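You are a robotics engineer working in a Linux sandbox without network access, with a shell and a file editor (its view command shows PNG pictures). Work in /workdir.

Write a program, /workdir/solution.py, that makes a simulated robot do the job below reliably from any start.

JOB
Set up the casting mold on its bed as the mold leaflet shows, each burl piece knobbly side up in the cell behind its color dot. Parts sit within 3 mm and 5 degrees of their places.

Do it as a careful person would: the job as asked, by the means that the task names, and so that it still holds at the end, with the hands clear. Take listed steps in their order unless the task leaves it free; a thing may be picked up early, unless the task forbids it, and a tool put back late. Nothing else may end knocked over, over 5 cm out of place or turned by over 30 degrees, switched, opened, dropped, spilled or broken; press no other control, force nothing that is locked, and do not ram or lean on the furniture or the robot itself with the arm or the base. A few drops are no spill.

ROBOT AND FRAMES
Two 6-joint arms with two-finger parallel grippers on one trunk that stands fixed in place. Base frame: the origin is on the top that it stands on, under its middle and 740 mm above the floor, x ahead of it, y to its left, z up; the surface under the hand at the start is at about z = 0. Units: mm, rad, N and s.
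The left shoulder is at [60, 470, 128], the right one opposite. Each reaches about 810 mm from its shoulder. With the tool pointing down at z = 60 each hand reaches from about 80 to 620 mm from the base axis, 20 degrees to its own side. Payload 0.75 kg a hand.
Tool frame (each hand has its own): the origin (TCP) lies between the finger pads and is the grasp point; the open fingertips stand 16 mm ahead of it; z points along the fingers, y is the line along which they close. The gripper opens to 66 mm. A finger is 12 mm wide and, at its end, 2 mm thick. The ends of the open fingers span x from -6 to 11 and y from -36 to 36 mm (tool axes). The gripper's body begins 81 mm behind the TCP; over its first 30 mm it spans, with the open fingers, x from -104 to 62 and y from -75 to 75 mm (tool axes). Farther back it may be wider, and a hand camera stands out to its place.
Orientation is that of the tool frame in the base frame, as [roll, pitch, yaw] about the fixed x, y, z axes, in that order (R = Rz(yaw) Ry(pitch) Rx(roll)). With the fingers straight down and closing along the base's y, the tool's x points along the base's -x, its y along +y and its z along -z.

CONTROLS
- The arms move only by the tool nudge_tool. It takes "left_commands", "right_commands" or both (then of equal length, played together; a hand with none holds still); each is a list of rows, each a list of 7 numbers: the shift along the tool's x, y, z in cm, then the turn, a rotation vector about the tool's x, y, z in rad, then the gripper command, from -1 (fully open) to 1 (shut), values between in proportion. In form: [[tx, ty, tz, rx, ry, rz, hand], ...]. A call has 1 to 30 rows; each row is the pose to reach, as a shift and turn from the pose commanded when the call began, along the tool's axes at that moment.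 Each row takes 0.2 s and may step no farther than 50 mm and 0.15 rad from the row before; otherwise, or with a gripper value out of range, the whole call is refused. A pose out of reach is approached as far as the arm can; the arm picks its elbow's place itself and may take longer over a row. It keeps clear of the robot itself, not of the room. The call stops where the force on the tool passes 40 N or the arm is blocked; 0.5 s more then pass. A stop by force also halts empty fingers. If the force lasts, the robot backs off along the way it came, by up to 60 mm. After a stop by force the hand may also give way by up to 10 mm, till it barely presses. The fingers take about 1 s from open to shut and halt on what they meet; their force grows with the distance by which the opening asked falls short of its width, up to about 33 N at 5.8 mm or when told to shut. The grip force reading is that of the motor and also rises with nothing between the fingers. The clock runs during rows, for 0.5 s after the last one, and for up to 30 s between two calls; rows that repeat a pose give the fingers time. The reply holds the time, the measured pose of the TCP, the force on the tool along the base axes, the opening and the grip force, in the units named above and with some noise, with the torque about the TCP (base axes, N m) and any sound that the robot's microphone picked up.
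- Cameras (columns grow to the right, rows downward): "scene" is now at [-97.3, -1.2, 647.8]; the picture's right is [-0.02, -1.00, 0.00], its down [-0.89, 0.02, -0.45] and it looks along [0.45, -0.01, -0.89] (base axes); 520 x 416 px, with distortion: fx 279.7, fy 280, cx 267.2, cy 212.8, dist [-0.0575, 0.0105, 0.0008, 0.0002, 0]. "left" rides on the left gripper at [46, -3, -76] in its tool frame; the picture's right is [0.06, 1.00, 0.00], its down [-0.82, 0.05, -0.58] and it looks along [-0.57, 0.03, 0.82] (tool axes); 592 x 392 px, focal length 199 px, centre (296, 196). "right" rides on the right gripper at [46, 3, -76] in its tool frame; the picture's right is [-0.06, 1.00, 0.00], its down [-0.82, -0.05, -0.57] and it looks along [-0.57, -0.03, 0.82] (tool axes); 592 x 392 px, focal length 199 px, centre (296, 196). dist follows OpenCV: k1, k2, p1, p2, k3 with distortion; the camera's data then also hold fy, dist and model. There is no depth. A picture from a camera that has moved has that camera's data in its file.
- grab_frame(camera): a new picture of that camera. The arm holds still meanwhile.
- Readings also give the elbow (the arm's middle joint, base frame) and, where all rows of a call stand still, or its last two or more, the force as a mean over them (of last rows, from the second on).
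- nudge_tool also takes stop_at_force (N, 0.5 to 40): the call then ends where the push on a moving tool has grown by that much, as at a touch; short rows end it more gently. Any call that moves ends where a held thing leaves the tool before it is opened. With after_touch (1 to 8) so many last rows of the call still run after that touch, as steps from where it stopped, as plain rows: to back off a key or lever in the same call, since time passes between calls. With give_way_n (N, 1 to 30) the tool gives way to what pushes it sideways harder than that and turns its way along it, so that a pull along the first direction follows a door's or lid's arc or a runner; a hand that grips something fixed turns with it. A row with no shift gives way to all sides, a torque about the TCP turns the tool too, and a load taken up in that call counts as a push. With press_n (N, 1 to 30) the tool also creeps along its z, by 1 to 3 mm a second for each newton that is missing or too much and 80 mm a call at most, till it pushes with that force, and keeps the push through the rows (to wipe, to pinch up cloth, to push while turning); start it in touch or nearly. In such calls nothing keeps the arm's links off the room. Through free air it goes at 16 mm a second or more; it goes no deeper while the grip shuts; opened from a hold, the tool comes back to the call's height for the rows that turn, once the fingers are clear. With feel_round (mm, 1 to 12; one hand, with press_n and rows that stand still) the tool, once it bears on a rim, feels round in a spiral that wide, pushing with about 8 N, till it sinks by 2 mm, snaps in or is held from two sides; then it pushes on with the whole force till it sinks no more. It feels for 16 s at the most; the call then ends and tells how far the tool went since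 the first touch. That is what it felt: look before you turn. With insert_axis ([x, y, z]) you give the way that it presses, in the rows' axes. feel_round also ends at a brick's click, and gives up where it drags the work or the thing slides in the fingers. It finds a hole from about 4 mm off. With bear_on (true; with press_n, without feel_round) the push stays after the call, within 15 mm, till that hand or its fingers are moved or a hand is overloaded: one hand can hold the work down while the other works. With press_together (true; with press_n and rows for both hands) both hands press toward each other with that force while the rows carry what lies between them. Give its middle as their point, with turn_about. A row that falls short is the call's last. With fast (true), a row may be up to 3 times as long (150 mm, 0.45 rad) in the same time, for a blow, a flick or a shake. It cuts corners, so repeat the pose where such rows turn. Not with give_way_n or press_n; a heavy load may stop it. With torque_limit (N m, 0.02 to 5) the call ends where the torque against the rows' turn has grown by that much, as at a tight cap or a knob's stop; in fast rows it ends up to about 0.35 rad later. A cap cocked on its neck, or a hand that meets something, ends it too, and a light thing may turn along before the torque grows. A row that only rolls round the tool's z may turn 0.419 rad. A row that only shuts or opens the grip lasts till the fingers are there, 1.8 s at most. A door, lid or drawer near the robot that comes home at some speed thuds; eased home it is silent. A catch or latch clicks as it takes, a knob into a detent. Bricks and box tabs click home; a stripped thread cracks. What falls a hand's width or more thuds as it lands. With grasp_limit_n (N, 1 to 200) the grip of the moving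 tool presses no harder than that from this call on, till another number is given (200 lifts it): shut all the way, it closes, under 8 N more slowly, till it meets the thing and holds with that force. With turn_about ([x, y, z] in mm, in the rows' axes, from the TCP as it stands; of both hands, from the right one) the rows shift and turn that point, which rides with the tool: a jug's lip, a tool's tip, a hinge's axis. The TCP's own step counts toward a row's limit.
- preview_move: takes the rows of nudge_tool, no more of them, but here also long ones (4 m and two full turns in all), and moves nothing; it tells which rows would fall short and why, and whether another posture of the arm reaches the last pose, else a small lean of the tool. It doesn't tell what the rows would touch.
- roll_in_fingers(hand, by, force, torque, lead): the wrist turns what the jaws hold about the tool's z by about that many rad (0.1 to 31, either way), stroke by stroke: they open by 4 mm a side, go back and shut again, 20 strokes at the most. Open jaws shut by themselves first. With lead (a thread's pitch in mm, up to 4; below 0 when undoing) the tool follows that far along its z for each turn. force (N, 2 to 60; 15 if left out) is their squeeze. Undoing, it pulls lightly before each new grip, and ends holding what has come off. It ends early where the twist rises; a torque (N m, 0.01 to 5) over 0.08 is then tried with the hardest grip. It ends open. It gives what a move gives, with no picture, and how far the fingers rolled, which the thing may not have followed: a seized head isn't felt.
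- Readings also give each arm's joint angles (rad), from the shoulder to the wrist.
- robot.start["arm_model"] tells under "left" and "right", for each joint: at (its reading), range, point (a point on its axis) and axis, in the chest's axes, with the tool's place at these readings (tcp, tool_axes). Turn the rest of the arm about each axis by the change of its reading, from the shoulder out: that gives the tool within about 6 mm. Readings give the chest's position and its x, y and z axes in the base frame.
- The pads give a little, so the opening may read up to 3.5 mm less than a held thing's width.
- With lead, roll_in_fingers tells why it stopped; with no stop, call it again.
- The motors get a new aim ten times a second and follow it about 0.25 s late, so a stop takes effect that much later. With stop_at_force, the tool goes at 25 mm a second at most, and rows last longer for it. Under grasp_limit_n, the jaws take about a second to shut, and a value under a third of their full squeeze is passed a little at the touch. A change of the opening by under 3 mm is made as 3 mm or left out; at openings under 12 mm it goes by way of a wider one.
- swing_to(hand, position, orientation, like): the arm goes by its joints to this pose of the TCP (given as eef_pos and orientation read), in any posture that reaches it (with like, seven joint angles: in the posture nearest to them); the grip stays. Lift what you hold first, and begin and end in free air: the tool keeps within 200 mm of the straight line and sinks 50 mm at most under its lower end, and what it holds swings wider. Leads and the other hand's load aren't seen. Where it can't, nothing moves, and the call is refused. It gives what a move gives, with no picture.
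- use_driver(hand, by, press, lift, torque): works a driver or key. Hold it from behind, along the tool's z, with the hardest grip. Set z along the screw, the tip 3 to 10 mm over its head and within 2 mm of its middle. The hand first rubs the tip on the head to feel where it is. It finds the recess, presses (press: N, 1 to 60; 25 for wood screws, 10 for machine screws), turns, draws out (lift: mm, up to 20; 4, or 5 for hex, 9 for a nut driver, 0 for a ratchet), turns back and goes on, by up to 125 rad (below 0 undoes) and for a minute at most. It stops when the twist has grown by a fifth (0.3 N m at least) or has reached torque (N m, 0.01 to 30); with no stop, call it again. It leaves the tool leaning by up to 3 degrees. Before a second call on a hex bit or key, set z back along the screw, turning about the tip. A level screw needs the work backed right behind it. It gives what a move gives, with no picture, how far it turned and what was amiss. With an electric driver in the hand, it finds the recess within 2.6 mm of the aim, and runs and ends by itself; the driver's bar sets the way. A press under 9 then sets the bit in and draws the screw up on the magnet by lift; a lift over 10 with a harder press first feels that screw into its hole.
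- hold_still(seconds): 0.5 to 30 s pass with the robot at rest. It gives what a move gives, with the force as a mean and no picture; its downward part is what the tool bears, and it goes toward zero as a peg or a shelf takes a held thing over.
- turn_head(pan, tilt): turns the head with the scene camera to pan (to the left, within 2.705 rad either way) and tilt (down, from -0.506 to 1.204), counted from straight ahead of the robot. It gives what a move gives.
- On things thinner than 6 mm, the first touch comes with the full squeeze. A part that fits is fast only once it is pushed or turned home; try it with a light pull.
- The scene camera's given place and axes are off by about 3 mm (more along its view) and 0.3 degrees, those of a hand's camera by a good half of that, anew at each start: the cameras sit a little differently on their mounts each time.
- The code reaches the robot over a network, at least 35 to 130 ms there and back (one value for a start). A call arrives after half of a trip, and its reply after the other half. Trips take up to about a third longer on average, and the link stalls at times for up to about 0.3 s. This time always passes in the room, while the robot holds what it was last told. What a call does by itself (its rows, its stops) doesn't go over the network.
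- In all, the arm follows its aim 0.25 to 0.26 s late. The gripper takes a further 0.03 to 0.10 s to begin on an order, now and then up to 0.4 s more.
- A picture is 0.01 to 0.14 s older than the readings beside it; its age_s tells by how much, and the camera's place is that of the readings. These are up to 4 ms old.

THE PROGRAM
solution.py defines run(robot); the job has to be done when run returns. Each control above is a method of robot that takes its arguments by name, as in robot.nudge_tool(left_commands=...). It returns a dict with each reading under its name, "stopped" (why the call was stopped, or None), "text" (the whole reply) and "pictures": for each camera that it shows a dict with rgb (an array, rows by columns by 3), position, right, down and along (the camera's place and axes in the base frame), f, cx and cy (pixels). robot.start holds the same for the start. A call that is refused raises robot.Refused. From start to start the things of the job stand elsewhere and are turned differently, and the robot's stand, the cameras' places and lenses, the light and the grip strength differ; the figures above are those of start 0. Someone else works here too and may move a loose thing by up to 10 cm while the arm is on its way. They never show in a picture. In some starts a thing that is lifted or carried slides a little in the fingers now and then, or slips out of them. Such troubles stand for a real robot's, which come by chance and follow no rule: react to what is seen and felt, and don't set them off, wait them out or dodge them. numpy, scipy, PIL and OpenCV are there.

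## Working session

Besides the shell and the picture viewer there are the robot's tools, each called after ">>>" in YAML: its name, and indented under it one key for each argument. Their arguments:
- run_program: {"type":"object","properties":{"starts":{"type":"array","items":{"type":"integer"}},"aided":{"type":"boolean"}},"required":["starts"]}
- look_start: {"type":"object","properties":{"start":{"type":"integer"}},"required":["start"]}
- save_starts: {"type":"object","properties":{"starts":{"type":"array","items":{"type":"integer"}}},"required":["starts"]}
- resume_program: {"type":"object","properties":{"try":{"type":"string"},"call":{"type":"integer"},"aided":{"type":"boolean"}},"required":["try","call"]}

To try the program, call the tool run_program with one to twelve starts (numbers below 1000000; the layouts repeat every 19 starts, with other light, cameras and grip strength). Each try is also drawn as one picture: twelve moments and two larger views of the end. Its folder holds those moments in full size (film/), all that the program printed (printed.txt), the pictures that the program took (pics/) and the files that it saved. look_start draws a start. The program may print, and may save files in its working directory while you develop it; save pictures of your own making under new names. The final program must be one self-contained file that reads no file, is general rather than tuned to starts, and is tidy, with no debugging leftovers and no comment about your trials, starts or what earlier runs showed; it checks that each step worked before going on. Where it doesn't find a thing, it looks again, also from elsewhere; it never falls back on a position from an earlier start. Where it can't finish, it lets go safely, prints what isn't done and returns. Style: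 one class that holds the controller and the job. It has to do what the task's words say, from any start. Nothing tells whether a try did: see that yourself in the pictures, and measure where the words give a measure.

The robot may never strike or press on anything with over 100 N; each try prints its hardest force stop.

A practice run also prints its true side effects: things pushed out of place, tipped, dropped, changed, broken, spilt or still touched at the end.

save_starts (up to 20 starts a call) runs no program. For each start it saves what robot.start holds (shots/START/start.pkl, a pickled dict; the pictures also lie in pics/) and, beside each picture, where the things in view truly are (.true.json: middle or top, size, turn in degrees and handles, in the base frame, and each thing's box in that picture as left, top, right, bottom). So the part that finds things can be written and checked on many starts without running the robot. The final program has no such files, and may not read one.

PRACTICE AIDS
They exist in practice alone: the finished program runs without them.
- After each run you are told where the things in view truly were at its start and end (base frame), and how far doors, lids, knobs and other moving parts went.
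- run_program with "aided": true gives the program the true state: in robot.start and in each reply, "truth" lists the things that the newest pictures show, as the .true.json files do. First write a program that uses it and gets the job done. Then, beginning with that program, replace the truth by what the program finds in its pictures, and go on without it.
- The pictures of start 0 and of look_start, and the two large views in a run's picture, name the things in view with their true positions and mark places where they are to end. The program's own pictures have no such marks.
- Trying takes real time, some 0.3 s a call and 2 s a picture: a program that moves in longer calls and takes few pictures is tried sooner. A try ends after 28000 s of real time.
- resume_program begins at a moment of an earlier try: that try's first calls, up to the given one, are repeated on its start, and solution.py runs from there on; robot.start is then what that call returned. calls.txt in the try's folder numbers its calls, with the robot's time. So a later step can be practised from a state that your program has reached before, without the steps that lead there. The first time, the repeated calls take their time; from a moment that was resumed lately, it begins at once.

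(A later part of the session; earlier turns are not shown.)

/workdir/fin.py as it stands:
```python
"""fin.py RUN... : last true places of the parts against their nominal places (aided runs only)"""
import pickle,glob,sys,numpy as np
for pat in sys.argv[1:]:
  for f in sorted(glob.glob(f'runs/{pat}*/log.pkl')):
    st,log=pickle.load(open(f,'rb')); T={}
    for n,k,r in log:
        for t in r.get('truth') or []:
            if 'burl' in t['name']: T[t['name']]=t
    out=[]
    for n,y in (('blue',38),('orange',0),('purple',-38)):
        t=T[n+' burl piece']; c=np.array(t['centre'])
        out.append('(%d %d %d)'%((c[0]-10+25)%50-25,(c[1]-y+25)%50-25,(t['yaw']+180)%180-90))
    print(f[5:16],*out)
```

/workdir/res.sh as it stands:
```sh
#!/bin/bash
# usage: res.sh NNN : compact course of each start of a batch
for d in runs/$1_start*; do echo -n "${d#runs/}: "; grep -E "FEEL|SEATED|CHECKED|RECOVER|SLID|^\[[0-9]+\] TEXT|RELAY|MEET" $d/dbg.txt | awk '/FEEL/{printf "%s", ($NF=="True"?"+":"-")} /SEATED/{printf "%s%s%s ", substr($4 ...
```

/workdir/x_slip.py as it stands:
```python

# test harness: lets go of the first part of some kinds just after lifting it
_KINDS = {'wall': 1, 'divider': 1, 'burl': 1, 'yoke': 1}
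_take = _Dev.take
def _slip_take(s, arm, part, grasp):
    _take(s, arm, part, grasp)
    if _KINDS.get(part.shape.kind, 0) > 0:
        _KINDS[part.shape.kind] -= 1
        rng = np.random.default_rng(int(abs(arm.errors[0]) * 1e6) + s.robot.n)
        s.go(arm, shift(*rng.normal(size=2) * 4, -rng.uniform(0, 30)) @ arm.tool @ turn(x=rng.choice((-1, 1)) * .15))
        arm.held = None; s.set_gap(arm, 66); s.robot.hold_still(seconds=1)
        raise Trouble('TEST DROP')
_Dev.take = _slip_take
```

>>> run_program:
  starts: [8,10]
  aided: true

```text
start 8: the program ran to its end; ended at 1965 s after 1193 calls; force stops 0; side effects: none; picture: runs/022_start8/film.png
truly, at the start (base frame, mm): slotted side wall middle [184.0, 54.0, 23.0], turned 77.0 degrees; red clamp yoke middle [491.0, 306.0, 20.0], turned 163.0 degrees; slotted side wall middle [201.0, 290.0, 23.0], turned -88.0 degrees; red clamp yoke middle [378.0, 263.0, 20.0], turned 92.0 degrees; white mold divider middle [191.0, -227.0, 25.0], turned -101.0 degrees; white mold divider middle [183.0, -270.0, 25.0], turned -101.0 degrees; white mold divider middle [174.0, -313.0, 25.0], turned -101.0 degrees; white mold divider middle [166.0, -356.0, 25.0], turned -101.0 degrees; blue burl piece middle [297.0, -304.0, 17.0], turned -53.0 degrees; orange burl piece middle [319.0, -374.0, 17.0], turned -71.0 degrees; purple burl piece middle [388.0, -226.0, 17.0], turned -71.0 degrees; divider holder middle [178.0, -291.0, 8.0], turned -101.0 degrees; mold leaflet middle [571.0, -50.0, 133.0], turned -89.0 degrees
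truly, at the end (base frame, mm): slotted side wall middle [269.0, -51.0, 31.0], turned -90.0 degrees; red clamp yoke middle [309.0, 23.0, 47.0], turned -90.0 degrees; slotted side wall middle [351.0, -51.0, 31.0], turned 90.0 degrees; red clamp yoke middle [309.0, -124.0, 47.0], turned 90.0 degrees; white mold divider middle [310.0, 7.0, 34.0], turned 90.0 degrees; white mold divider middle [310.0, -107.0, 34.0], turned -90.0 degrees; white mold divider middle [310.0, -69.0, 34.0], turned 90.0 degrees; white mold divider middle [310.0, -31.0, 34.0], turned 90.0 degrees; blue burl piece middle [308.0, -14.0, 31.0], turned -90.0 degrees; orange burl piece middle [309.0, -52.0, 31.0], turned -90.0 degrees; purple burl piece middle [309.0, -89.0, 31.0], turned -90.0 degrees; small steel washer middle [245.0, 505.0, 21.0], turned -90.0 degrees; small steel washer middle [245.0, 565.0, 21.0], turned -90.0 degrees; red exhaust valve middle [303.0, 485.0, 17.0], turned -90.0 degrees; short green vane middle [303.0, 530.0, 20.0], turned 0.0 degrees; white oil strainer middle [303.0, 440.0, 21.0], turned -90.0 degrees
Trouble: TEST DROP
Trouble: TEST DROP
Trouble: TEST DROP
Trouble: TEST DROP
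The mold is set up.
cpu 69 calls 1193

start 10: the program ran to its end; ended at 1924 s after 1152 calls; force stops 0; side effects: none; picture: runs/022_start10/film.png
truly, at the start (base frame, mm): slotted side wall middle [138.0, 87.0, 23.0], turned -74.0 degrees; red clamp yoke middle [327.0, 167.0, 20.0], turned 52.0 degrees; slotted side wall middle [220.0, 199.0, 23.0], turned 101.0 degrees; red clamp yoke middle [192.0, -91.0, 20.0], turned -41.0 degrees; white mold divider middle [258.0, -237.0, 25.0], turned -127.0 degrees; white mold divider middle [231.0, -272.0, 25.0], turned -127.0 degrees; white mold divider middle [205.0, -307.0, 25.0], turned -127.0 degrees; white mold divider middle [178.0, -342.0, 25.0], turned -127.0 degrees; blue burl piece middle [346.0, -251.0, 17.0], turned -73.0 degrees; orange burl piece middle [526.0, -284.0, 17.0], turned 115.0 degrees; purple burl piece middle [420.0, -183.0, 17.0], turned -136.0 degrees; flat middle plate middle [414.0, 475.0, 15.0], turned -90.0 degrees; plate rest middle [410.0, 475.0, 6.0], turned -90.0 degrees; white oil strainer middle [303.0, 440.0, 21.0], turned -90.0 degrees; red exhaust valve middle [303.0, 485.0, 17.0], turned -90.0 degrees; short green vane middle [303.0, 530.0, 20.0], turned 0.0 degrees
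truly, at the end (base frame, mm): slotted side wall middle [351.0, -50.0, 31.0], turned 90.0 degrees; red clamp yoke middle [310.0, 22.0, 47.0], turned 90.0 degrees; slotted side wall middle [269.0, -50.0, 31.0], turned -90.0 degrees; red clamp yoke middle [309.0, -124.0, 47.0], turned 90.0 degrees; white mold divider middle [309.0, -107.0, 34.0], turned 90.0 degrees; white mold divider middle [309.0, -69.0, 34.0], turned -90.0 degrees; white mold divider middle [309.0, -31.0, 34.0], turned 90.0 degrees; white mold divider middle [309.0, 7.0, 34.0], turned 90.0 degrees; blue burl piece middle [308.0, -14.0, 31.0], turned -90.0 degrees; orange burl piece middle [309.0, -51.0, 31.0], turned 89.0 degrees; purple burl piece middle [309.0, -90.0, 31.0], turned -90.0 degrees; small steel washer middle [245.0, 505.0, 21.0], turned -90.0 degrees; small steel washer middle [245.0, 565.0, 21.0], turned -90.0 degrees; red exhaust valve middle [303.0, 485.0, 17.0], turned -90.0 degrees; short green vane middle [303.0, 530.0, 20.0], turned 0.0 degrees; white oil strainer middle [303.0, 440.0, 21.0], turned -90.0 degrees
Trouble: TEST DROP
Trouble: TEST DROP
Trouble: the fingers missed the burl
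Trouble: TEST DROP
Trouble: TEST DROP
The mold is set up.
cpu 73 calls 1152
```

```bash
cd /workdir && ./res.sh 022 && python fin.py 022 && for s in 8 10; do grep -E "FALLEN|MEET|taker|grip|RECOVER|RELAY|TEXT" runs/022_start$s/dbg.txt | cut -c1-150 | head -40; echo; done
```

```text
022_start10: R[60] +nw meet down -~+fw R[355] +d4 ~+d3 +d2 +d1 R[731] R[760] bb ob pb R[966] +ly +ry ?
022_start8: R[60] +fw meet down +nw R[287] +d4 +d3 +d2 meet down ~+d1 R[736] bb ob pb R[937] ???meet down +ly +ry ?
022_start10 (-2 -2 0) (-1 -1 -1) (-1 -2 0)
022_start8/ (-2 -2 0) (-1 -2 0) (-1 -1 0)
[55 89s]   grip right 11.0 of 12.0 [ 0.3 -0.9 -0.  -0.1 -0.1 -0.2]
[60 97s] RECOVER TEST DROP
[82 139s]   grip left 11.0 of 12.0 [-0.4  0.2 -0.3  0.3  0.4 -0. ]
[137 237s] plan wall [184.  54.] left FALLEN cost 16 lean -0 w 46.0 0.0s
[140 240s] plan wall [183.  54.] left FALLEN cost 16 lean -0 w 46.0 0.0s
[150 254s]   grip left 45.4 of 46.0 [-0.3  0.4 -0.8  0.1 -0.2 -0.1]
[152 258s] MEET left [182.  15. 135.] grasp [-31.   0.  35.] 12.0 0.2s
[157 267s]   taker sees 451/515 [-0.34  0.86 -0.83  0.19  0.22 -0.06]
[160 269s]   taker sees 226/259 [-0.37  1.24 -1.44  0.05  0.36  0.3 ]
[163 274s]   grip right 11.0 of 12.0 [ 2.2  0.9  0.5  0.3  0.2 -0.2]
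[165 277s] RELAY [153.25 -26.59]
[211 355s]   grip right 11.0 of 12.0 [ 0.4 -0.3 -0.6 -0.1  0.2 -0.1]
[282 468s]   grip right 6.7 of 8.0 [-0.   0.2 -1.  -0.3  0.1  0. ]
[287 476s] RECOVER TEST DROP
[316 532s]   grip right 7.0 of 8.0 [ 0.2 -0.3  0.9 -0.3 -0.1 -0.1]
[401 660s]   grip right 6.7 of 8.0 [ 0.2 -0.4 -0.3  0.1  0.1 -0.2]
[492 804s]   grip right 6.7 of 8.0 [-0.2  0.  -0.5 -0.2 -0.   0. ]
[566 926s] plan divider [ 196. -273.] right FALLEN cost 16 lean 0 w 39.0 0.0s
[569 930s] plan divider [ 187. -270.] right FALLEN cost 6 lean 0 w 39.0 0.0s
[579 944s]   grip right 38.9 of 39.0 [ 0.8  0.  -0.1 -0.2  0.1 -0. ]
[581 947s] MEET right [183. -13. 137.] grasp [27. -0. 33.] 8.0 0.1s
[586 955s]   taker sees 134/146 [-0.99 -0.69 -1.97 -0.04 -1.02  0.98]
[589 957s]   taker sees 107/128 [ 0.82 -2.19 -2.29  0.64  0.79 -0.1 ]
[592 962s]   grip left 7.0 of 8.0 [-1.  -0.3 -0.5  0.1  0.2 -0.2]
[594 966s] RELAY [128.97   3.43]
[644 1049s]   grip left 6.7 of 8.0 [ 0.1  0.1 -1.3 -0.2  0.1 -0. ]
[731 1198s]   grip right 57.4 of 58.0 [-0.1 -0.4 -0.3 -0.2 -0.2  0.2]
[736 1206s] RECOVER TEST DROP
[758 1252s]   grip right 57.1 of 58.0 [ 0.7  0.3 -0.2  0.2 -0.   0.2]
[814 1332s]   grip right 56.9 of 58.0 [-0.2 -0.7 -0.5 -0.1  0.1 -0.1]
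[871 1413s]   grip right 57.1 of 58.0 [ 0.3 -0.   0.4  0.2 -0.3  0.3]
[932 1506s]   grip left 12.7 of 13.6 [-0.8 -0.1 -1.4 -0.2  0.1  0.2]
[937 1514s] RECOVER TEST DROP
[956 1557s] plan yoke [419. 249.] left FALLEN cost 23 lean -0 w 17.0 0.0s
[970 1583s]   grip left 16.8 of 17.0 [ 0.7 -0.6  0.2 -0.   0.2 -0.2]
[972 1586s] MEET left [183.  13. 137.] grasp [-31.   0.  42.] 13.6 0.2s
[977 1595s]   taker sees 166/186 [ 1.68  0.53 -0.51 -0.7  -0.4  -0.26]
[980 1597s]   taker sees 163/186 [-0.12 -0.54  1.04  0.09  0.16  0.04]
[983 1602s]   grip right 13.0 of 13.6 [0.5 0.9 0.5 0.1 0.1 0.1]
[985 1606s] RELAY [139.44 -12.26]

[55 90s]   grip right 11.0 of 12.0 [-0.2  0.3 -2.9  0.1 -0.2 -0.1]
[60 98s] RECOVER TEST DROP
[84 145s]   grip left 11.0 of 12.0 [-0.9  0.5  0.3 -0.3 -0.  -0.1]
[140 241s] plan wall [133.  93.] left FALLEN cost 16 lean -0 w 46.0 0.0s
[144 246s] plan wall [134.  92.] left FALLEN cost 17 lean 0 w 46.0 0.0s
[154 260s]   grip left 45.4 of 46.0 [ 0.7  0.8 -1.2  0.2  0.   0.2]
[156 264s] MEET left [182.  15. 135.] grasp [31. -0. 35.] 12.0 0.2s
[161 275s]   taker sees 219/246 [-1.46  0.14 -0.47 -0.48 -0.28 -0.52]
[164 276s]   taker sees 207/242 [ 0.01  0.25 -0.58  0.21  0.    0.08]
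[167 281s]   grip right 11.0 of 12.0 [ 0.9  0.9 -1.2  0.1  0.2 -0.5]
[169 285s] RELAY [130.59 -74.39]
[215 365s]   grip right 11.0 of 12.0 [ 0.3 -0.6  0.   0.2 -0.2 -0.3]
[350 598s]   grip right 6.7 of 8.0 [-1.2  0.8 -0.9 -0.1  0.3  0.5]
[355 606s] RECOVER TEST DROP
[380 654s]   grip right 6.7 of 8.0 [-1.1 -0.2 -0.9 -0.2  0.   0.4]
[467 796s]   grip right 6.7 of 8.0 [-0.4 -0.5 -1.1  0.2  0.1  0.1]
[561 947s]   grip right 6.7 of 8.0 [-1.3  0.  -0.7  0.1  0.3 -0. ]
[649 1091s]   grip right 6.7 of 8.0 [ 0.4  0.1 -0.5  0.3 -0.1 -0.2]
[731 1223s]   grip right 0.0 of 58.0 [-0.9  1.  -1.3  0.2 -0.3  0.2]
[731 1223s] RECOVER the fingers missed the burl
[755 1269s]   grip right 57.0 of 58.0 [ 0.7  0.   0.4  0.3 -0.3 -0. ]
[760 1277s] RECOVER TEST DROP
[782 1322s]   grip right 57.6 of 58.0 [ 0.6 -0.  -0.1  0.2  0.2 -0. ]
[840 1408s]   grip right 57.0 of 58.0 [ 0.1  0.1 -0.1 -0.1 -0.1 -0.1]
[899 1496s]   grip right 57.1 of 58.0 [ 0.5  0.1 -0.2  0.2  0.1 -0.3]
[961 1589s]   grip right 13.0 of 13.6 [ 0.4  0.  -0.8 -0.1  0.  -0.1]
[966 1597s] RECOVER TEST DROP
[990 1642s]   grip left 12.8 of 13.6 [-0.3 -0.4 -0.1 -0.3 -0.1 -0.1]
[1075 1787s]   grip right 12.8 of 13.6 [-0.8 -0.4 -1.6 -0.2  0.   0.1]
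```

```bash
cd /workdir && cp -r src keep/src_022 && awk -F'[][ ]' '$2>=715 && $2<=756' runs/022_start10/dbg.txt | grep -v creep | cut -c1-200 | head -24; ls runs/022_start10/dbg | awk -F_ '$1>715 && $1<756' | tr '\n' ' '; cat zoom.py
```

```text
[718 1203s]   cal right True 662/749 [ 0.5   0.17  0.1  -0.02  0.07  0.  ]
[718 1203s] SEATED divider 1 True ['78/80', '78/80']  [ 0.   -0.08 -0.03  0.51 -0.    0.25]
[718 1203s]   SPLAY -0.0 ['103/105', '103/105', '199/218', '199/218']
[718 1203s] plan burl [ 345. -254.] right blue burl piece cost 23 lean 10 w 58.0 0.1s
[721 1208s]   cal right True 615/766 [-0.37 -0.01 -0.17  0.13 -0.03 -0.07]
[721 1208s]   ident burl True 12 ['72/82', '64/82', '62/82'] [-0.5   1.94  0.01  0.01 -0.02  3.19] z 0.0 up [-0.02 -0.01 57.3 ]
[721 1208s] plan burl [ 344. -252.] right blue burl piece cost 23 lean 10 w 58.0 0.1s
[723 1210s]   cal right True 539/694 [-0.17  0.1  -0.02 -0.03 -0.06 -0.06]
[723 1210s]   ident burl True 2 ['70/82', '62/82'] [-0.06  0.13  0.01  0.02 -0.02  0.12] z 0.0 up [-0.04 -0.03 57.3 ]
[724 1211s]    descend (0,) {'stride': 4}
[731 1223s]   grip right 0.0 of 58.0 [-0.9  1.  -1.3  0.2 -0.3  0.2]
[731 1223s] RECOVER the fingers missed the burl
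[737 1234s] survey [308.48 -50.71] [('burl', ([314, -201, 16], 1)), ('burl', ([526, -287, 16], 1)), ('burl', ([420, -185, 15], 1)), ('yoke', ([190, -91, 20], 1)), ('yoke', ([326, 167, 20], 1))]
[740 1242s]   cal left True 717/893 [ 0.17  0.07  0.87 -0.03  0.03 -0.01]
[740 1242s] CHECKED near wall True ['236/270', '231/265']  [ 0.5  -0.    0.1   0.61 -0.02 -0.04]
[740 1242s] CHECKED far wall True ['109/116', '109/114']  [-0.25 -0.18  0.02 -0.13  0.04  0.01]
[740 1242s] CHECKED divider 1 True ['116/121', '115/120']  [-0.02 -0.26  0.    0.12  0.    0.52]
[740 1242s] CHECKED divider 2 True ['74/86', '78/86']  [-0.   -0.17 -0.02  0.04  0.    0.19]
[740 1242s] CHECKED divider 3 True ['34/38', '36/38']  [ 0.    0.37 -0.    0.32 -0.    0.02]
[740 1242s] CHECKED divider 4 True ['61/70', '54/55']  [ 0.   -0.8  -0.   -0.44 -0.01 -0.1 ]
[740 1242s] plan burl [ 314. -201.] right blue burl piece cost 26 lean 10 w 58.0 0.1s
[745 1255s]   cal right True 572/743 [ 0.2  -0.09  0.13  0.07 -0.01  0.06]
[745 1255s]   ident burl True 12 ['70/82', '64/82', '57/82'] [-0.86  1.87  0.04  0.01 -0.02  2.79] z 0.0 up [-0.02 -0.01 57.3 ]
[745 1255s] plan burl [ 313. -199.] right blue burl piece cost 26 lean 10 w 58.0 0.1s
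0718_right.jpg 0718_seat.jpg 0721_id.jpg 0721_right.jpg 0723_id.jpg 0723_right.jpg 0737_scene.jpg 0740_left.jpg 0740_seat.jpg 0745_id.jpg 0745_right.jpg 0747_id.jpg 0747_right.jpg """zoom.py run out x0 x1 y0 y1 scale call [call...] : raw crops of hand pictures from log.pkl"""
import sys, pickle, numpy as np, cv2
run, out = sys.argv[1:3]; x0,x1,y0,y1 = map(int, sys.argv[3:7]); k=float(sys.argv[7])
start, log = pickle.load(open(f'runs/{run}/log.pkl','rb'))
ims=[]
for n in map(int, sys.argv[8:]):
    name,kw,r = log[n-1]; im = r['pictures'][kw['camera']]['rgb'][y0:y1,x0:x1,::-1]
    im=cv2.resize(np.ascontiguousarray(im),None,fx=k,fy=k,interpolation=cv2.INTER_CUBIC); cv2.putText(im,str(n),(3,14),0,.5,(0,255,255)); ims.append(im)
cv2.imwrite(out, np.hstack(ims))
```

```bash
cd /workdir && awk -F'[][ ]' '$2>=756 && $2<=812' runs/022_start8/dbg.txt | cut -c1-170 | head -70
```

```text
[756 1248s]     creep 0.0 0.4 -4.0 0.0 0.0 0.1 -> 0.2 -0.0 3.5 -0.1 -0.1 -0.2 load 0.5
[757 1250s]     creep 0.0 0.0 -3.5 0.0 0.0 0.1 -> 0.9 -0.0 -0.2 -0.1 -0.1 -0.2 load -1.0
[758 1252s]   grip right 57.1 of 58.0 [ 0.7  0.3 -0.2  0.2 -0.   0.2]
[763 1259s]   cal right True 347/407 [ 0.01  0.16  0.06  0.1   0.06 -0.04]
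[763 1259s]   held burl ['80/110', '81/110'] change [0.7 0.1 0.1] truth-est [-0.8  3.   1.8] tilt 0 (0)
[764 1260s]    descend (47.3,) {}
[765 1262s]     creep 0.0 0.3 -2.0 0.0 0.0 0.0 -> 1.4 -0.8 51.5 0.1 0.1 -0.2 load -1.3
[766 1264s]     creep -1.0 0.6 -2.0 0.0 0.0 0.1 -> 1.7 -0.5 49.6 0.1 0.1 -0.2 load -1.7
[767 1265s]     creep -1.2 0.3 -2.0 0.0 0.0 0.1 -> 1.2 -0.8 47.6 0.1 0.0 -0.3 load -1.3
[768 1265s]   cal right True 326/395 [-0.05 -0.03 -0.29  0.04 -0.02 -0.01]
[768 1265s]   held burl ['78/110', '78/110'] change [0.2 0.1 0.1] truth-est [-0.5  2.6  1.8] tilt 1 (0)
[768 1265s]    descend (np.float64(11.036005651144308),) {}
[769 1267s]     creep -0.8 0.7 -2.0 0.0 0.0 0.2 -> -0.3 -0.0 45.1 -0.2 0.1 0.0 load -0.6
[770 1269s]     creep 0.2 0.0 -2.0 0.0 0.0 0.0 -> -0.2 -0.0 44.1 -0.2 0.1 0.0 load 0.2
[771 1271s]     creep 0.0 0.0 -2.0 0.0 0.0 0.0 -> -0.1 0.1 41.7 -0.2 0.1 0.1 load 0.0
[772 1272s]     creep 0.0 0.0 -2.0 0.0 0.0 0.0 -> -0.1 -0.0 40.1 -0.2 0.0 0.0 load 0.8
[773 1274s]     creep 0.0 0.0 -2.0 0.0 0.0 0.0 -> -0.2 0.1 37.9 -0.2 0.0 0.1 load 0.9
[774 1275s]     creep 0.0 0.0 -2.0 0.0 0.0 0.0 -> -0.0 0.4 36.0 -0.2 0.0 0.1 load -0.2
[775 1277s]     creep 0.0 -0.3 -2.0 0.0 0.0 0.0 -> -0.2 -0.3 33.3 -0.3 0.0 0.2 load -0.1
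[776 1279s]     creep 0.0 0.0 -2.0 0.0 0.0 -0.2 -> -0.5 -0.4 32.0 -0.2 0.0 0.1 load 0.4
[777 1280s]     creep 0.3 0.3 -2.0 0.0 0.0 0.0 -> -0.4 -0.3 29.6 -0.3 0.0 0.3 load -0.4
[778 1282s]     creep 0.3 0.2 -2.0 0.0 0.0 -0.2 -> -0.0 0.1 25.7 -0.2 -0.1 -0.0 load -0.5
[779 1284s]     creep 0.0 0.0 -2.0 0.0 0.0 0.0 -> 0.2 -0.1 24.1 -0.1 -0.2 -0.0 load -0.5
[780 1285s]     creep 0.0 0.0 -2.0 0.0 0.0 0.0 -> 0.2 0.1 23.4 -0.0 -0.2 -0.1 load 1.9
[781 1287s]     creep 0.0 0.0 -2.0 0.0 0.0 0.0 -> 0.3 0.1 22.2 -0.0 -0.2 -0.1 load 0.1
[782 1288s]     creep -0.2 0.0 -2.0 0.0 0.0 0.0 -> 0.3 0.1 20.2 -0.0 -0.2 -0.1 load -0.3
[783 1290s]     creep 0.0 0.0 -2.0 0.0 0.0 0.0 -> 0.1 -0.1 17.8 -0.0 -0.3 -0.2 load 0.3
[784 1292s]     creep 0.0 0.0 -2.0 0.0 0.0 0.2 -> 0.1 0.1 15.5 -0.0 -0.3 -0.2 load 0.5
[785 1293s]     creep 0.0 0.0 -2.0 0.0 0.0 0.1 -> 0.2 0.1 13.5 -0.0 -0.2 -0.2 load 0.2
[786 1295s]     creep 0.0 0.0 -2.0 0.0 0.0 0.1 -> -1.3 -1.3 9.5 -0.5 0.2 0.1 load -1.2
[788 1296s]   cal right True 248/482 [ 0.14 -0.14  0.11  0.06  0.08 -0.02]
[788 1296s] WALLS [-4.3   6.11] [-0.46  0.36]
[789 1298s]     creep 0.0 0.0 4.0 0.0 0.0 0.0 -> -0.5 0.3 -0.1 0.0 0.1 0.0 load -2.7
[790 1299s]     creep 0.0 0.0 4.0 0.0 0.0 0.0 -> -1.1 -0.5 0.3 -0.4 0.3 0.0 load -4.8
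[791 1301s]     creep 0.7 0.6 4.0 0.4 0.0 0.0 -> -1.2 -0.5 2.3 -0.5 0.4 0.0 load -4.4
[792 1302s]     creep 0.7 0.6 4.0 0.4 0.0 0.0 -> -0.4 0.5 4.2 -0.2 0.4 0.1 load -5.9
[793 1304s]     creep 0.0 0.0 4.0 0.0 0.0 0.0 -> -0.5 -0.3 5.0 -0.5 0.6 0.1 load -6.3
[794 1306s]     creep 0.2 0.5 4.0 0.4 -0.4 0.0 -> -0.1 0.4 8.0 -0.2 0.4 0.1 load -6.2
[795 1307s]     creep 0.0 0.0 4.0 0.0 0.0 0.0 -> -0.1 0.3 10.7 -0.3 0.5 0.1 load -7.2
[796 1309s]     creep 0.0 0.0 4.0 0.0 -0.3 0.0 -> 1.2 -0.1 16.8 -0.1 -0.1 0.3 load -4.2
[801 1313s]   cal right True 467/573 [ 0.19  0.12 -0.64  0.07  0.06  0.  ]
[801 1313s] SEATED blue burl piece True ['43/54', '42/50'] 0.89 [-1.95 -1.46 -0.    0.   -0.    2.7 ]
[801 1313s] plan burl [ 321. -380.] right orange burl piece cost 22 lean 0 w 58.0 0.1s
[804 1318s]   cal right True 534/739 [-0.29  0.88  0.17  0.18 -0.03  0.05]
[804 1318s]   ident burl True 12 ['71/82', '68/82', '61/82'] [-0.5   2.56 -2.96 -0.01  0.   -1.53] z -3.0 up [ 0.    0.01 57.3 ]
[804 1318s] plan burl [ 320. -377.] right orange burl piece cost 22 lean 0 w 58.0 0.1s
[806 1320s]   cal right True 512/629 [ 0.16  0.07 -0.82 -0.09  0.02 -0.09]
[806 1320s]   ident burl True 2 ['65/82', '56/82'] [-0.2  -0.74  0.14 -0.01  0.01 -0.22] z -2.8 up [ 0.01  0.02 57.3 ]
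[807 1321s]    descend (0,) {'stride': 4}
[808 1323s]     creep 0.2 -0.6 -4.0 0.0 0.0 0.2 -> -0.3 0.4 19.5 0.2 -0.2 -0.5 load 1.4
[809 1324s]     creep 0.0 -0.3 -4.0 0.0 0.0 0.3 -> -0.1 0.0 15.3 0.0 0.1 0.2 load 1.9
[810 1326s]     creep 0.0 0.0 -4.0 0.0 0.0 -0.1 -> 0.5 0.1 11.5 0.0 0.2 0.2 load 0.3
[811 1328s]     creep -0.3 0.0 -4.0 0.0 0.0 -0.1 -> 0.3 -0.5 7.0 0.1 -0.0 -0.2 load 0.3
[812 1329s]     creep -0.2 0.4 -4.0 0.0 0.0 0.0 -> -0.3 -0.7 2.7 0.0 0.0 -0.2 load -0.3
```

```bash
cd /workdir && cat > burls.py <<'EOF'
"""burls.py RUN... : error at release (part frame: length, cross, z, yaw), wall pushes, and measured landing"""
import sys,glob,re,numpy as np
rows=[]
for pat in sys.argv[1:]:
  for f in sorted(glob.glob(f'runs/{pat}*/dbg.txt')):
    L=open(f).read().split('\n'); rel=None
    for i,l in enumerate(L):
        if 'WALLS' in l:
            c=[x for x in L[i-4:i] if 'creep' in x][-1]; rel=[float(x) for x in c.split('->')[1].split()[:6]]; w=re.findall(r'\[\s*(-?[\d.]+)\s+-?[\d.]+\s*\]',l)
        if 'SEATED' in l and 'burl' in l and rel:
            e=[float(x) for x in l[l.rfind('[')+1:l.rfind(']')].split()]
            print(f[5:16],l.split()[3][0],'rel %5.1f %5.1f z%5.1f yaw%5.1f'%(rel[0],rel[1],rel[2],rel[5]),'| land %5.1f %5.1f yaw%5.1f'%(e[0],e[1],e[5]),'| walls',*w); rows.append(rel+e); rel=None
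r=np.array(rows); print('rms release',r[:,[0,1]].std(0),'land',np.sqrt((r[:,[6,7]]**2).mean(0)),'corr',np.corrcoef(r[:,0],r[:,6])[0,1],np.corrcoef(r[:,1],r[:,7])[0,1])
EOF
python burls.py 020 022; python fin.py 020 022
```

```text
020_start0/ b rel   0.1   0.0 z  8.5 yaw  0.1 | land   0.3  -1.6 yaw  4.9 | walls -0.6 -1.23
020_start0/ o rel  -0.2   0.0 z  4.6 yaw -0.1 | land   2.6  -0.6 yaw  2.0 | walls -2.8 -2.9
020_start0/ p rel   0.0  -0.8 z  9.5 yaw -0.1 | land   1.9   0.6 yaw  2.7 | walls -2.22 -0.18
020_start12 b rel  -0.1  -0.0 z  9.2 yaw -0.0 | land  -0.7   1.6 yaw -0.1 | walls -4.54 -2.
020_start12 o rel  -0.7  -0.7 z  8.6 yaw  0.1 | land  -1.8   0.9 yaw  1.8 | walls -3.82 -1.72
020_start12 p rel  -0.1   0.5 z  9.1 yaw  0.1 | land  -1.1   2.3 yaw  1.9 | walls -3.9 -1.26
020_start13 b rel   0.3   0.2 z  9.2 yaw  0.1 | land  -1.5   0.2 yaw  1.5 | walls -7.19 -6.05
020_start13 o rel  -0.2   0.8 z  8.2 yaw -0.5 | land  -1.4  -0.5 yaw -3.4 | walls -8.43 -4.67
020_start13 p rel  -0.5  -0.5 z 11.0 yaw  0.1 | land   0.5   0.9 yaw  2.4 | walls -6.2 -5.97
020_start14 b rel   0.4   0.4 z  7.4 yaw -0.1 | land  -0.2   0.6 yaw  0.8 | walls -0.87 -1.45
020_start14 o rel   0.0  -0.2 z  7.7 yaw  0.0 | land  -2.4   1.9 yaw -2.1 | walls -1.95 0.14
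020_start14 p rel   0.4   0.1 z  8.6 yaw  0.1 | land  -0.2   1.2 yaw  1.2 | walls -1.39 -0.09
020_start15 b rel   0.6   0.5 z  7.5 yaw -0.0 | land  -0.7   1.0 yaw  1.5 | walls -0.34 -0.33
020_start15 o rel  -0.2   0.1 z  8.6 yaw -0.2 | land  -2.7   2.3 yaw -1.6 | walls -4.43 -1.4
020_start15 p rel   0.1   1.4 z  7.8 yaw -0.2 | land  -0.1   0.3 yaw -3.4 | walls -3.16 -4.83
020_start16 b rel  -0.1  -0.3 z  7.7 yaw  0.2 | land   0.4   2.3 yaw  2.5 | walls -2.96 -4.49
020_start16 o rel  -0.4  -0.4 z  7.9 yaw  0.1 | land  -0.8  -0.2 yaw -1.5 | walls -2.3 -5.83
020_start16 p rel  -0.3   1.0 z  7.9 yaw  0.0 | land  -0.9  -2.3 yaw -2.0 | walls 0.41 -4.87
022_start10 b rel   0.3  -0.3 z 11.6 yaw -0.2 | land  -1.3  -1.5 yaw  2.6 | walls -3.04 -1.5
022_start10 o rel   0.0  -0.5 z 11.2 yaw  0.1 | land  -1.3  -1.4 yaw -2.5 | walls -1.7 -0.06
022_start10 p rel  -0.4   0.1 z 11.6 yaw -0.2 | land   1.3   1.7 yaw -3.0 | walls -0.63 -2.04
022_start8/ b rel  -1.3  -1.3 z  9.5 yaw  0.1 | land  -1.9  -1.5 yaw  2.7 | walls -4.3 -0.46
022_start8/ o rel   0.3   0.2 z 13.0 yaw  0.0 | land  -3.4   0.1 yaw  0.3 | walls -1.02 -0.04
022_start8/ p rel  -0.0   0.3 z 11.3 yaw -0.0 | land  -0.9  -0.6 yaw -0.1 | walls -0.31 -1.89
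rms release [0.39756201 0.58255901] land [1.52264846 1.37045613] corr 0.019263689158264923 0.016331505962829364
020_start0/ (0 -1 2) (-1 -2 0) (-1 0 0)
020_start12 (-1 1 0) (-1 2 0) (-2 2 0)
020_start13 (1 0 2) (2 -2 -2) (2 0 0)
020_start14 (0 0 -1) (-1 1 -1) (-1 -1 -1)
020_start15 (-1 0 -2) (-1 1 0) (1 -1 0)
020_start16 (-1 1 0) (1 -1 0) (1 2 1)
022_start10 (-2 -2 0) (-1 -1 -1) (-1 -2 0)
022_start8/ (-2 -2 0) (-1 -2 0) (-1 -1 0)
```

```bash
cd /workdir && grep DROP runs/019_start8/dbg.txt | awk '{print $4,$5,$6,"len",$10,"cross",$12,"yaw",$16}' | sort -k1,1n -k2,2n -k3,3n | awk '{k=$1" "$2" "$3; a[k]=a[k]" ("$5","$7","$9")"} END{for(k in a) print k": "a[k]}' | sort -n; grep -n "drop\b\|drop=" keep/mold_017.py | head; grep -n "let_go(" keep/mold_017.py
```

```text
8 10 3.3:  (-0.5,-0.3,-0.1) (-0.6,0.1,-3.8) (-1.0,-0.5,0.9) (0.2,3.7,1.5) (0.3,0.2,0.7) (0.5,-0.8,-0.9)
8 10 9:  (-0.1,-3.0,0.8) (0.3,0.1,1.8) (1.3,0.6,-0.5) (2.6,-6.1,-9.9) (2.8,-0.3,-4.8) (3.1,0.4,0.7)
12 10 3.3:  (-0.6,0.9,-4.0) (0.4,-0.2,-1.1) (1.5,2.7,-6.2)
12 15 3.3:  (-0.3,-1.1,-0.8) (-1.6,0.9,-3.2) (0.4,-0.2,-3.7) (0.5,0.0,0.0) (0.5,2.2,3.3) (1.3,-0.4,-0.5)
12 15 9:  (-0.1,-0.0,0.1) (-1.0,-8.5,-6.2) (-1.6,-4.3,4.8) (0.3,0.4,-1.0) (1.8,1.8,-7.5) (4.0,-0.3,1.7)
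12 6 3.3:  (-0.2,2.8,3.2) (0.1,-1.3,0.3) (0.2,1.5,0.6)
887:            drop = (24, 17)[quarter % 2] if shape.kind == 'burl' else 0
892:                    cost = (12 if lean < 0 else 5) * abs(lean) + abs(place) / 12 + 8 * (drop > 20)
893:                    yield Record(tool=tool, width=width, cost=cost, drop=drop,
937:            tool = frame @ grasp.tool if picking else raised(frame @ grasp.tool, grasp.drop)
1194:    def drop_in(self, arm, seat, nominal, drop):
1202:        self.descend(arm, arm.hold, goal, drop)
1234:            self.drop_in(arm, seat, plan.goal, plan.grasp.drop)
1052:    def let_go(self, arm, margin):
1237:        self.let_go(arm, 5 if part.shape.kind == 'burl' else 7 if part.shape is YOKE else 14)
1254:                self.let_go(arm, 14)
```

```bash
cd /workdir && grep -H SLID runs/01[678]*/dbg.txt runs/02[02]*/dbg.txt | sed 's/runs.//; s/.dbg.txt//; s/truth-est.*tilt/ tilt/' | cut -c1-130
```

```text
016_start1:[61 97s]   SLID wall ['43/129', '81/124'] change [3.3 3.6 0.4]  tilt 10 (10)
016_start1:[292 491s]   SLID wall ['53/118', '83/119'] change [1.3 3.7 0.5]  tilt 9 (9)
016_start1:[633 956s]   SLID wall ['63/136', '84/124'] change [-1.   5.  -1.6]  tilt 10 (10)
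016_start1:[682 1041s]   SLID wall ['62/122', '86/125'] change [-3.2 -0.1 -3.4]  tilt 10 (10)
016_start1:[734 1128s]   SLID wall ['71/126', '85/127'] change [-2.8 -0.4 -3.3]  tilt 10 (10)
016_start1:[785 1215s]   SLID wall ['68/121', '83/126'] change [-0.6  4.3 -1.2]  tilt 10 (10)
016_start1:[877 1370s]   SLID wall ['64/125', '88/141'] change [-2.5 -0.5 -2.8]  tilt 10 (10)
016_start5:[480 764s]   SLID divider ['188/250', '258/307'] change [ 1.1 -0.2  3.4]  tilt 11 (10)
017_start1:[132 212s]   SLID wall ['77/118', '96/113'] change [0.3 2.9 0.8]  tilt 10 (9)
017_start1:[288 468s]   SLID divider ['188/250', '226/250'] change [0.4 1.7 2.5]  tilt 10 (10)
017_start1:[552 889s]   SLID burl ['34/60', '40/60'] change [ 0.4  2.2 -0.4]  tilt 0 (0)
017_start4:[555 872s]   SLID burl ['22/75', '27/84'] change [-0.  -2.2  1.7]  tilt 0 (1)
017_start5:[596 936s]   SLID burl ['40/79', '46/79'] change [ 1.9 -0.8  5. ]  tilt 0 (5)
020_start0:[215 358s]   SLID divider ['165/250', '185/250'] change [0.9 3.  3.3]  tilt 11 (10)
020_start0:[487 794s]   SLID divider ['144/223', '178/245'] change [1.8 2.1 3.8]  tilt 4 (4)
020_start0:[617 1004s]   SLID burl ['56/106', '94/110'] change [1.  8.3 2.4]  tilt 3 (2)
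020_start0:[662 1069s]   SLID burl ['63/110', '72/110'] change [2.2 0.4 5.3]  tilt 2 (5)
020_start0:[725 1163s]   SLID burl ['57/110', '66/110'] change [-0.5  5.1 -0. ]  tilt 0 (0)
020_start13:[790 1218s]   SLID divider ['102/200', '163/200'] change [1.2 0.2 2.8]  tilt 9 (10)
020_start13:[958 1481s]   SLID burl ['48/110', '84/114'] change [-3.3 -2.9 -8.5]  tilt 1 (9)
020_start13:[973 1504s]   SLID burl ['59/138', '91/110'] change [3.3 1.8 8.3]  tilt 9 (9)
020_start13:[1233 1900s]   SLID yoke ['63/148', '125/136'] change [ -4.6  -5.9 -11.3]  tilt 17 (15)
020_start13:[1403 2160s]   SLID yoke ['90/148', '119/136'] change [-5.6 -4.8 -9.7]  tilt 15 (13)
020_start13:[1458 2245s]   SLID yoke ['81/136', '122/136'] change [-4.2 -4.1 -8.9]  tilt 15 (13)
020_start13:[1517 2338s]   SLID yoke ['83/136', '125/136'] change [-3.  -3.7 -8.3]  tilt 14 (13)
020_start14:[60 89s]   SLID wall ['121/167', '151/168'] change [1.5 3.8 1. ]  tilt 10 (10)
020_start14:[572 957s]   SLID burl ['62/110', '79/110'] change [1.9 1.9 3.9]  tilt 2 (4)
020_start14:[869 1414s]   SLID yoke ['92/148', '125/148'] change [-0.4  2.8  3.3]  tilt 11 (10)
020_start15:[695 1141s]   SLID burl ['64/110', '73/110'] change [0.6 0.6 3.4]  tilt 1 (4)
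020_start16:[693 1132s]   SLID burl ['56/110', '68/110'] change [1.1 0.9 3.8]  tilt 0 (4)
022_start10:[272 466s]   SLID wall ['128/168', '144/170'] change [-1.  -0.1 -2.4]  tilt 11 (10)
022_start10:[472 802s]   SLID divider ['184/222', '226/248'] change [0.9 0.2 2.8]  tilt 10 (10)
022_start8:[600 981s]   SLID divider ['179/250', '188/250'] change [-0.6 -2.3 -0.9]  tilt 180 (1)
```

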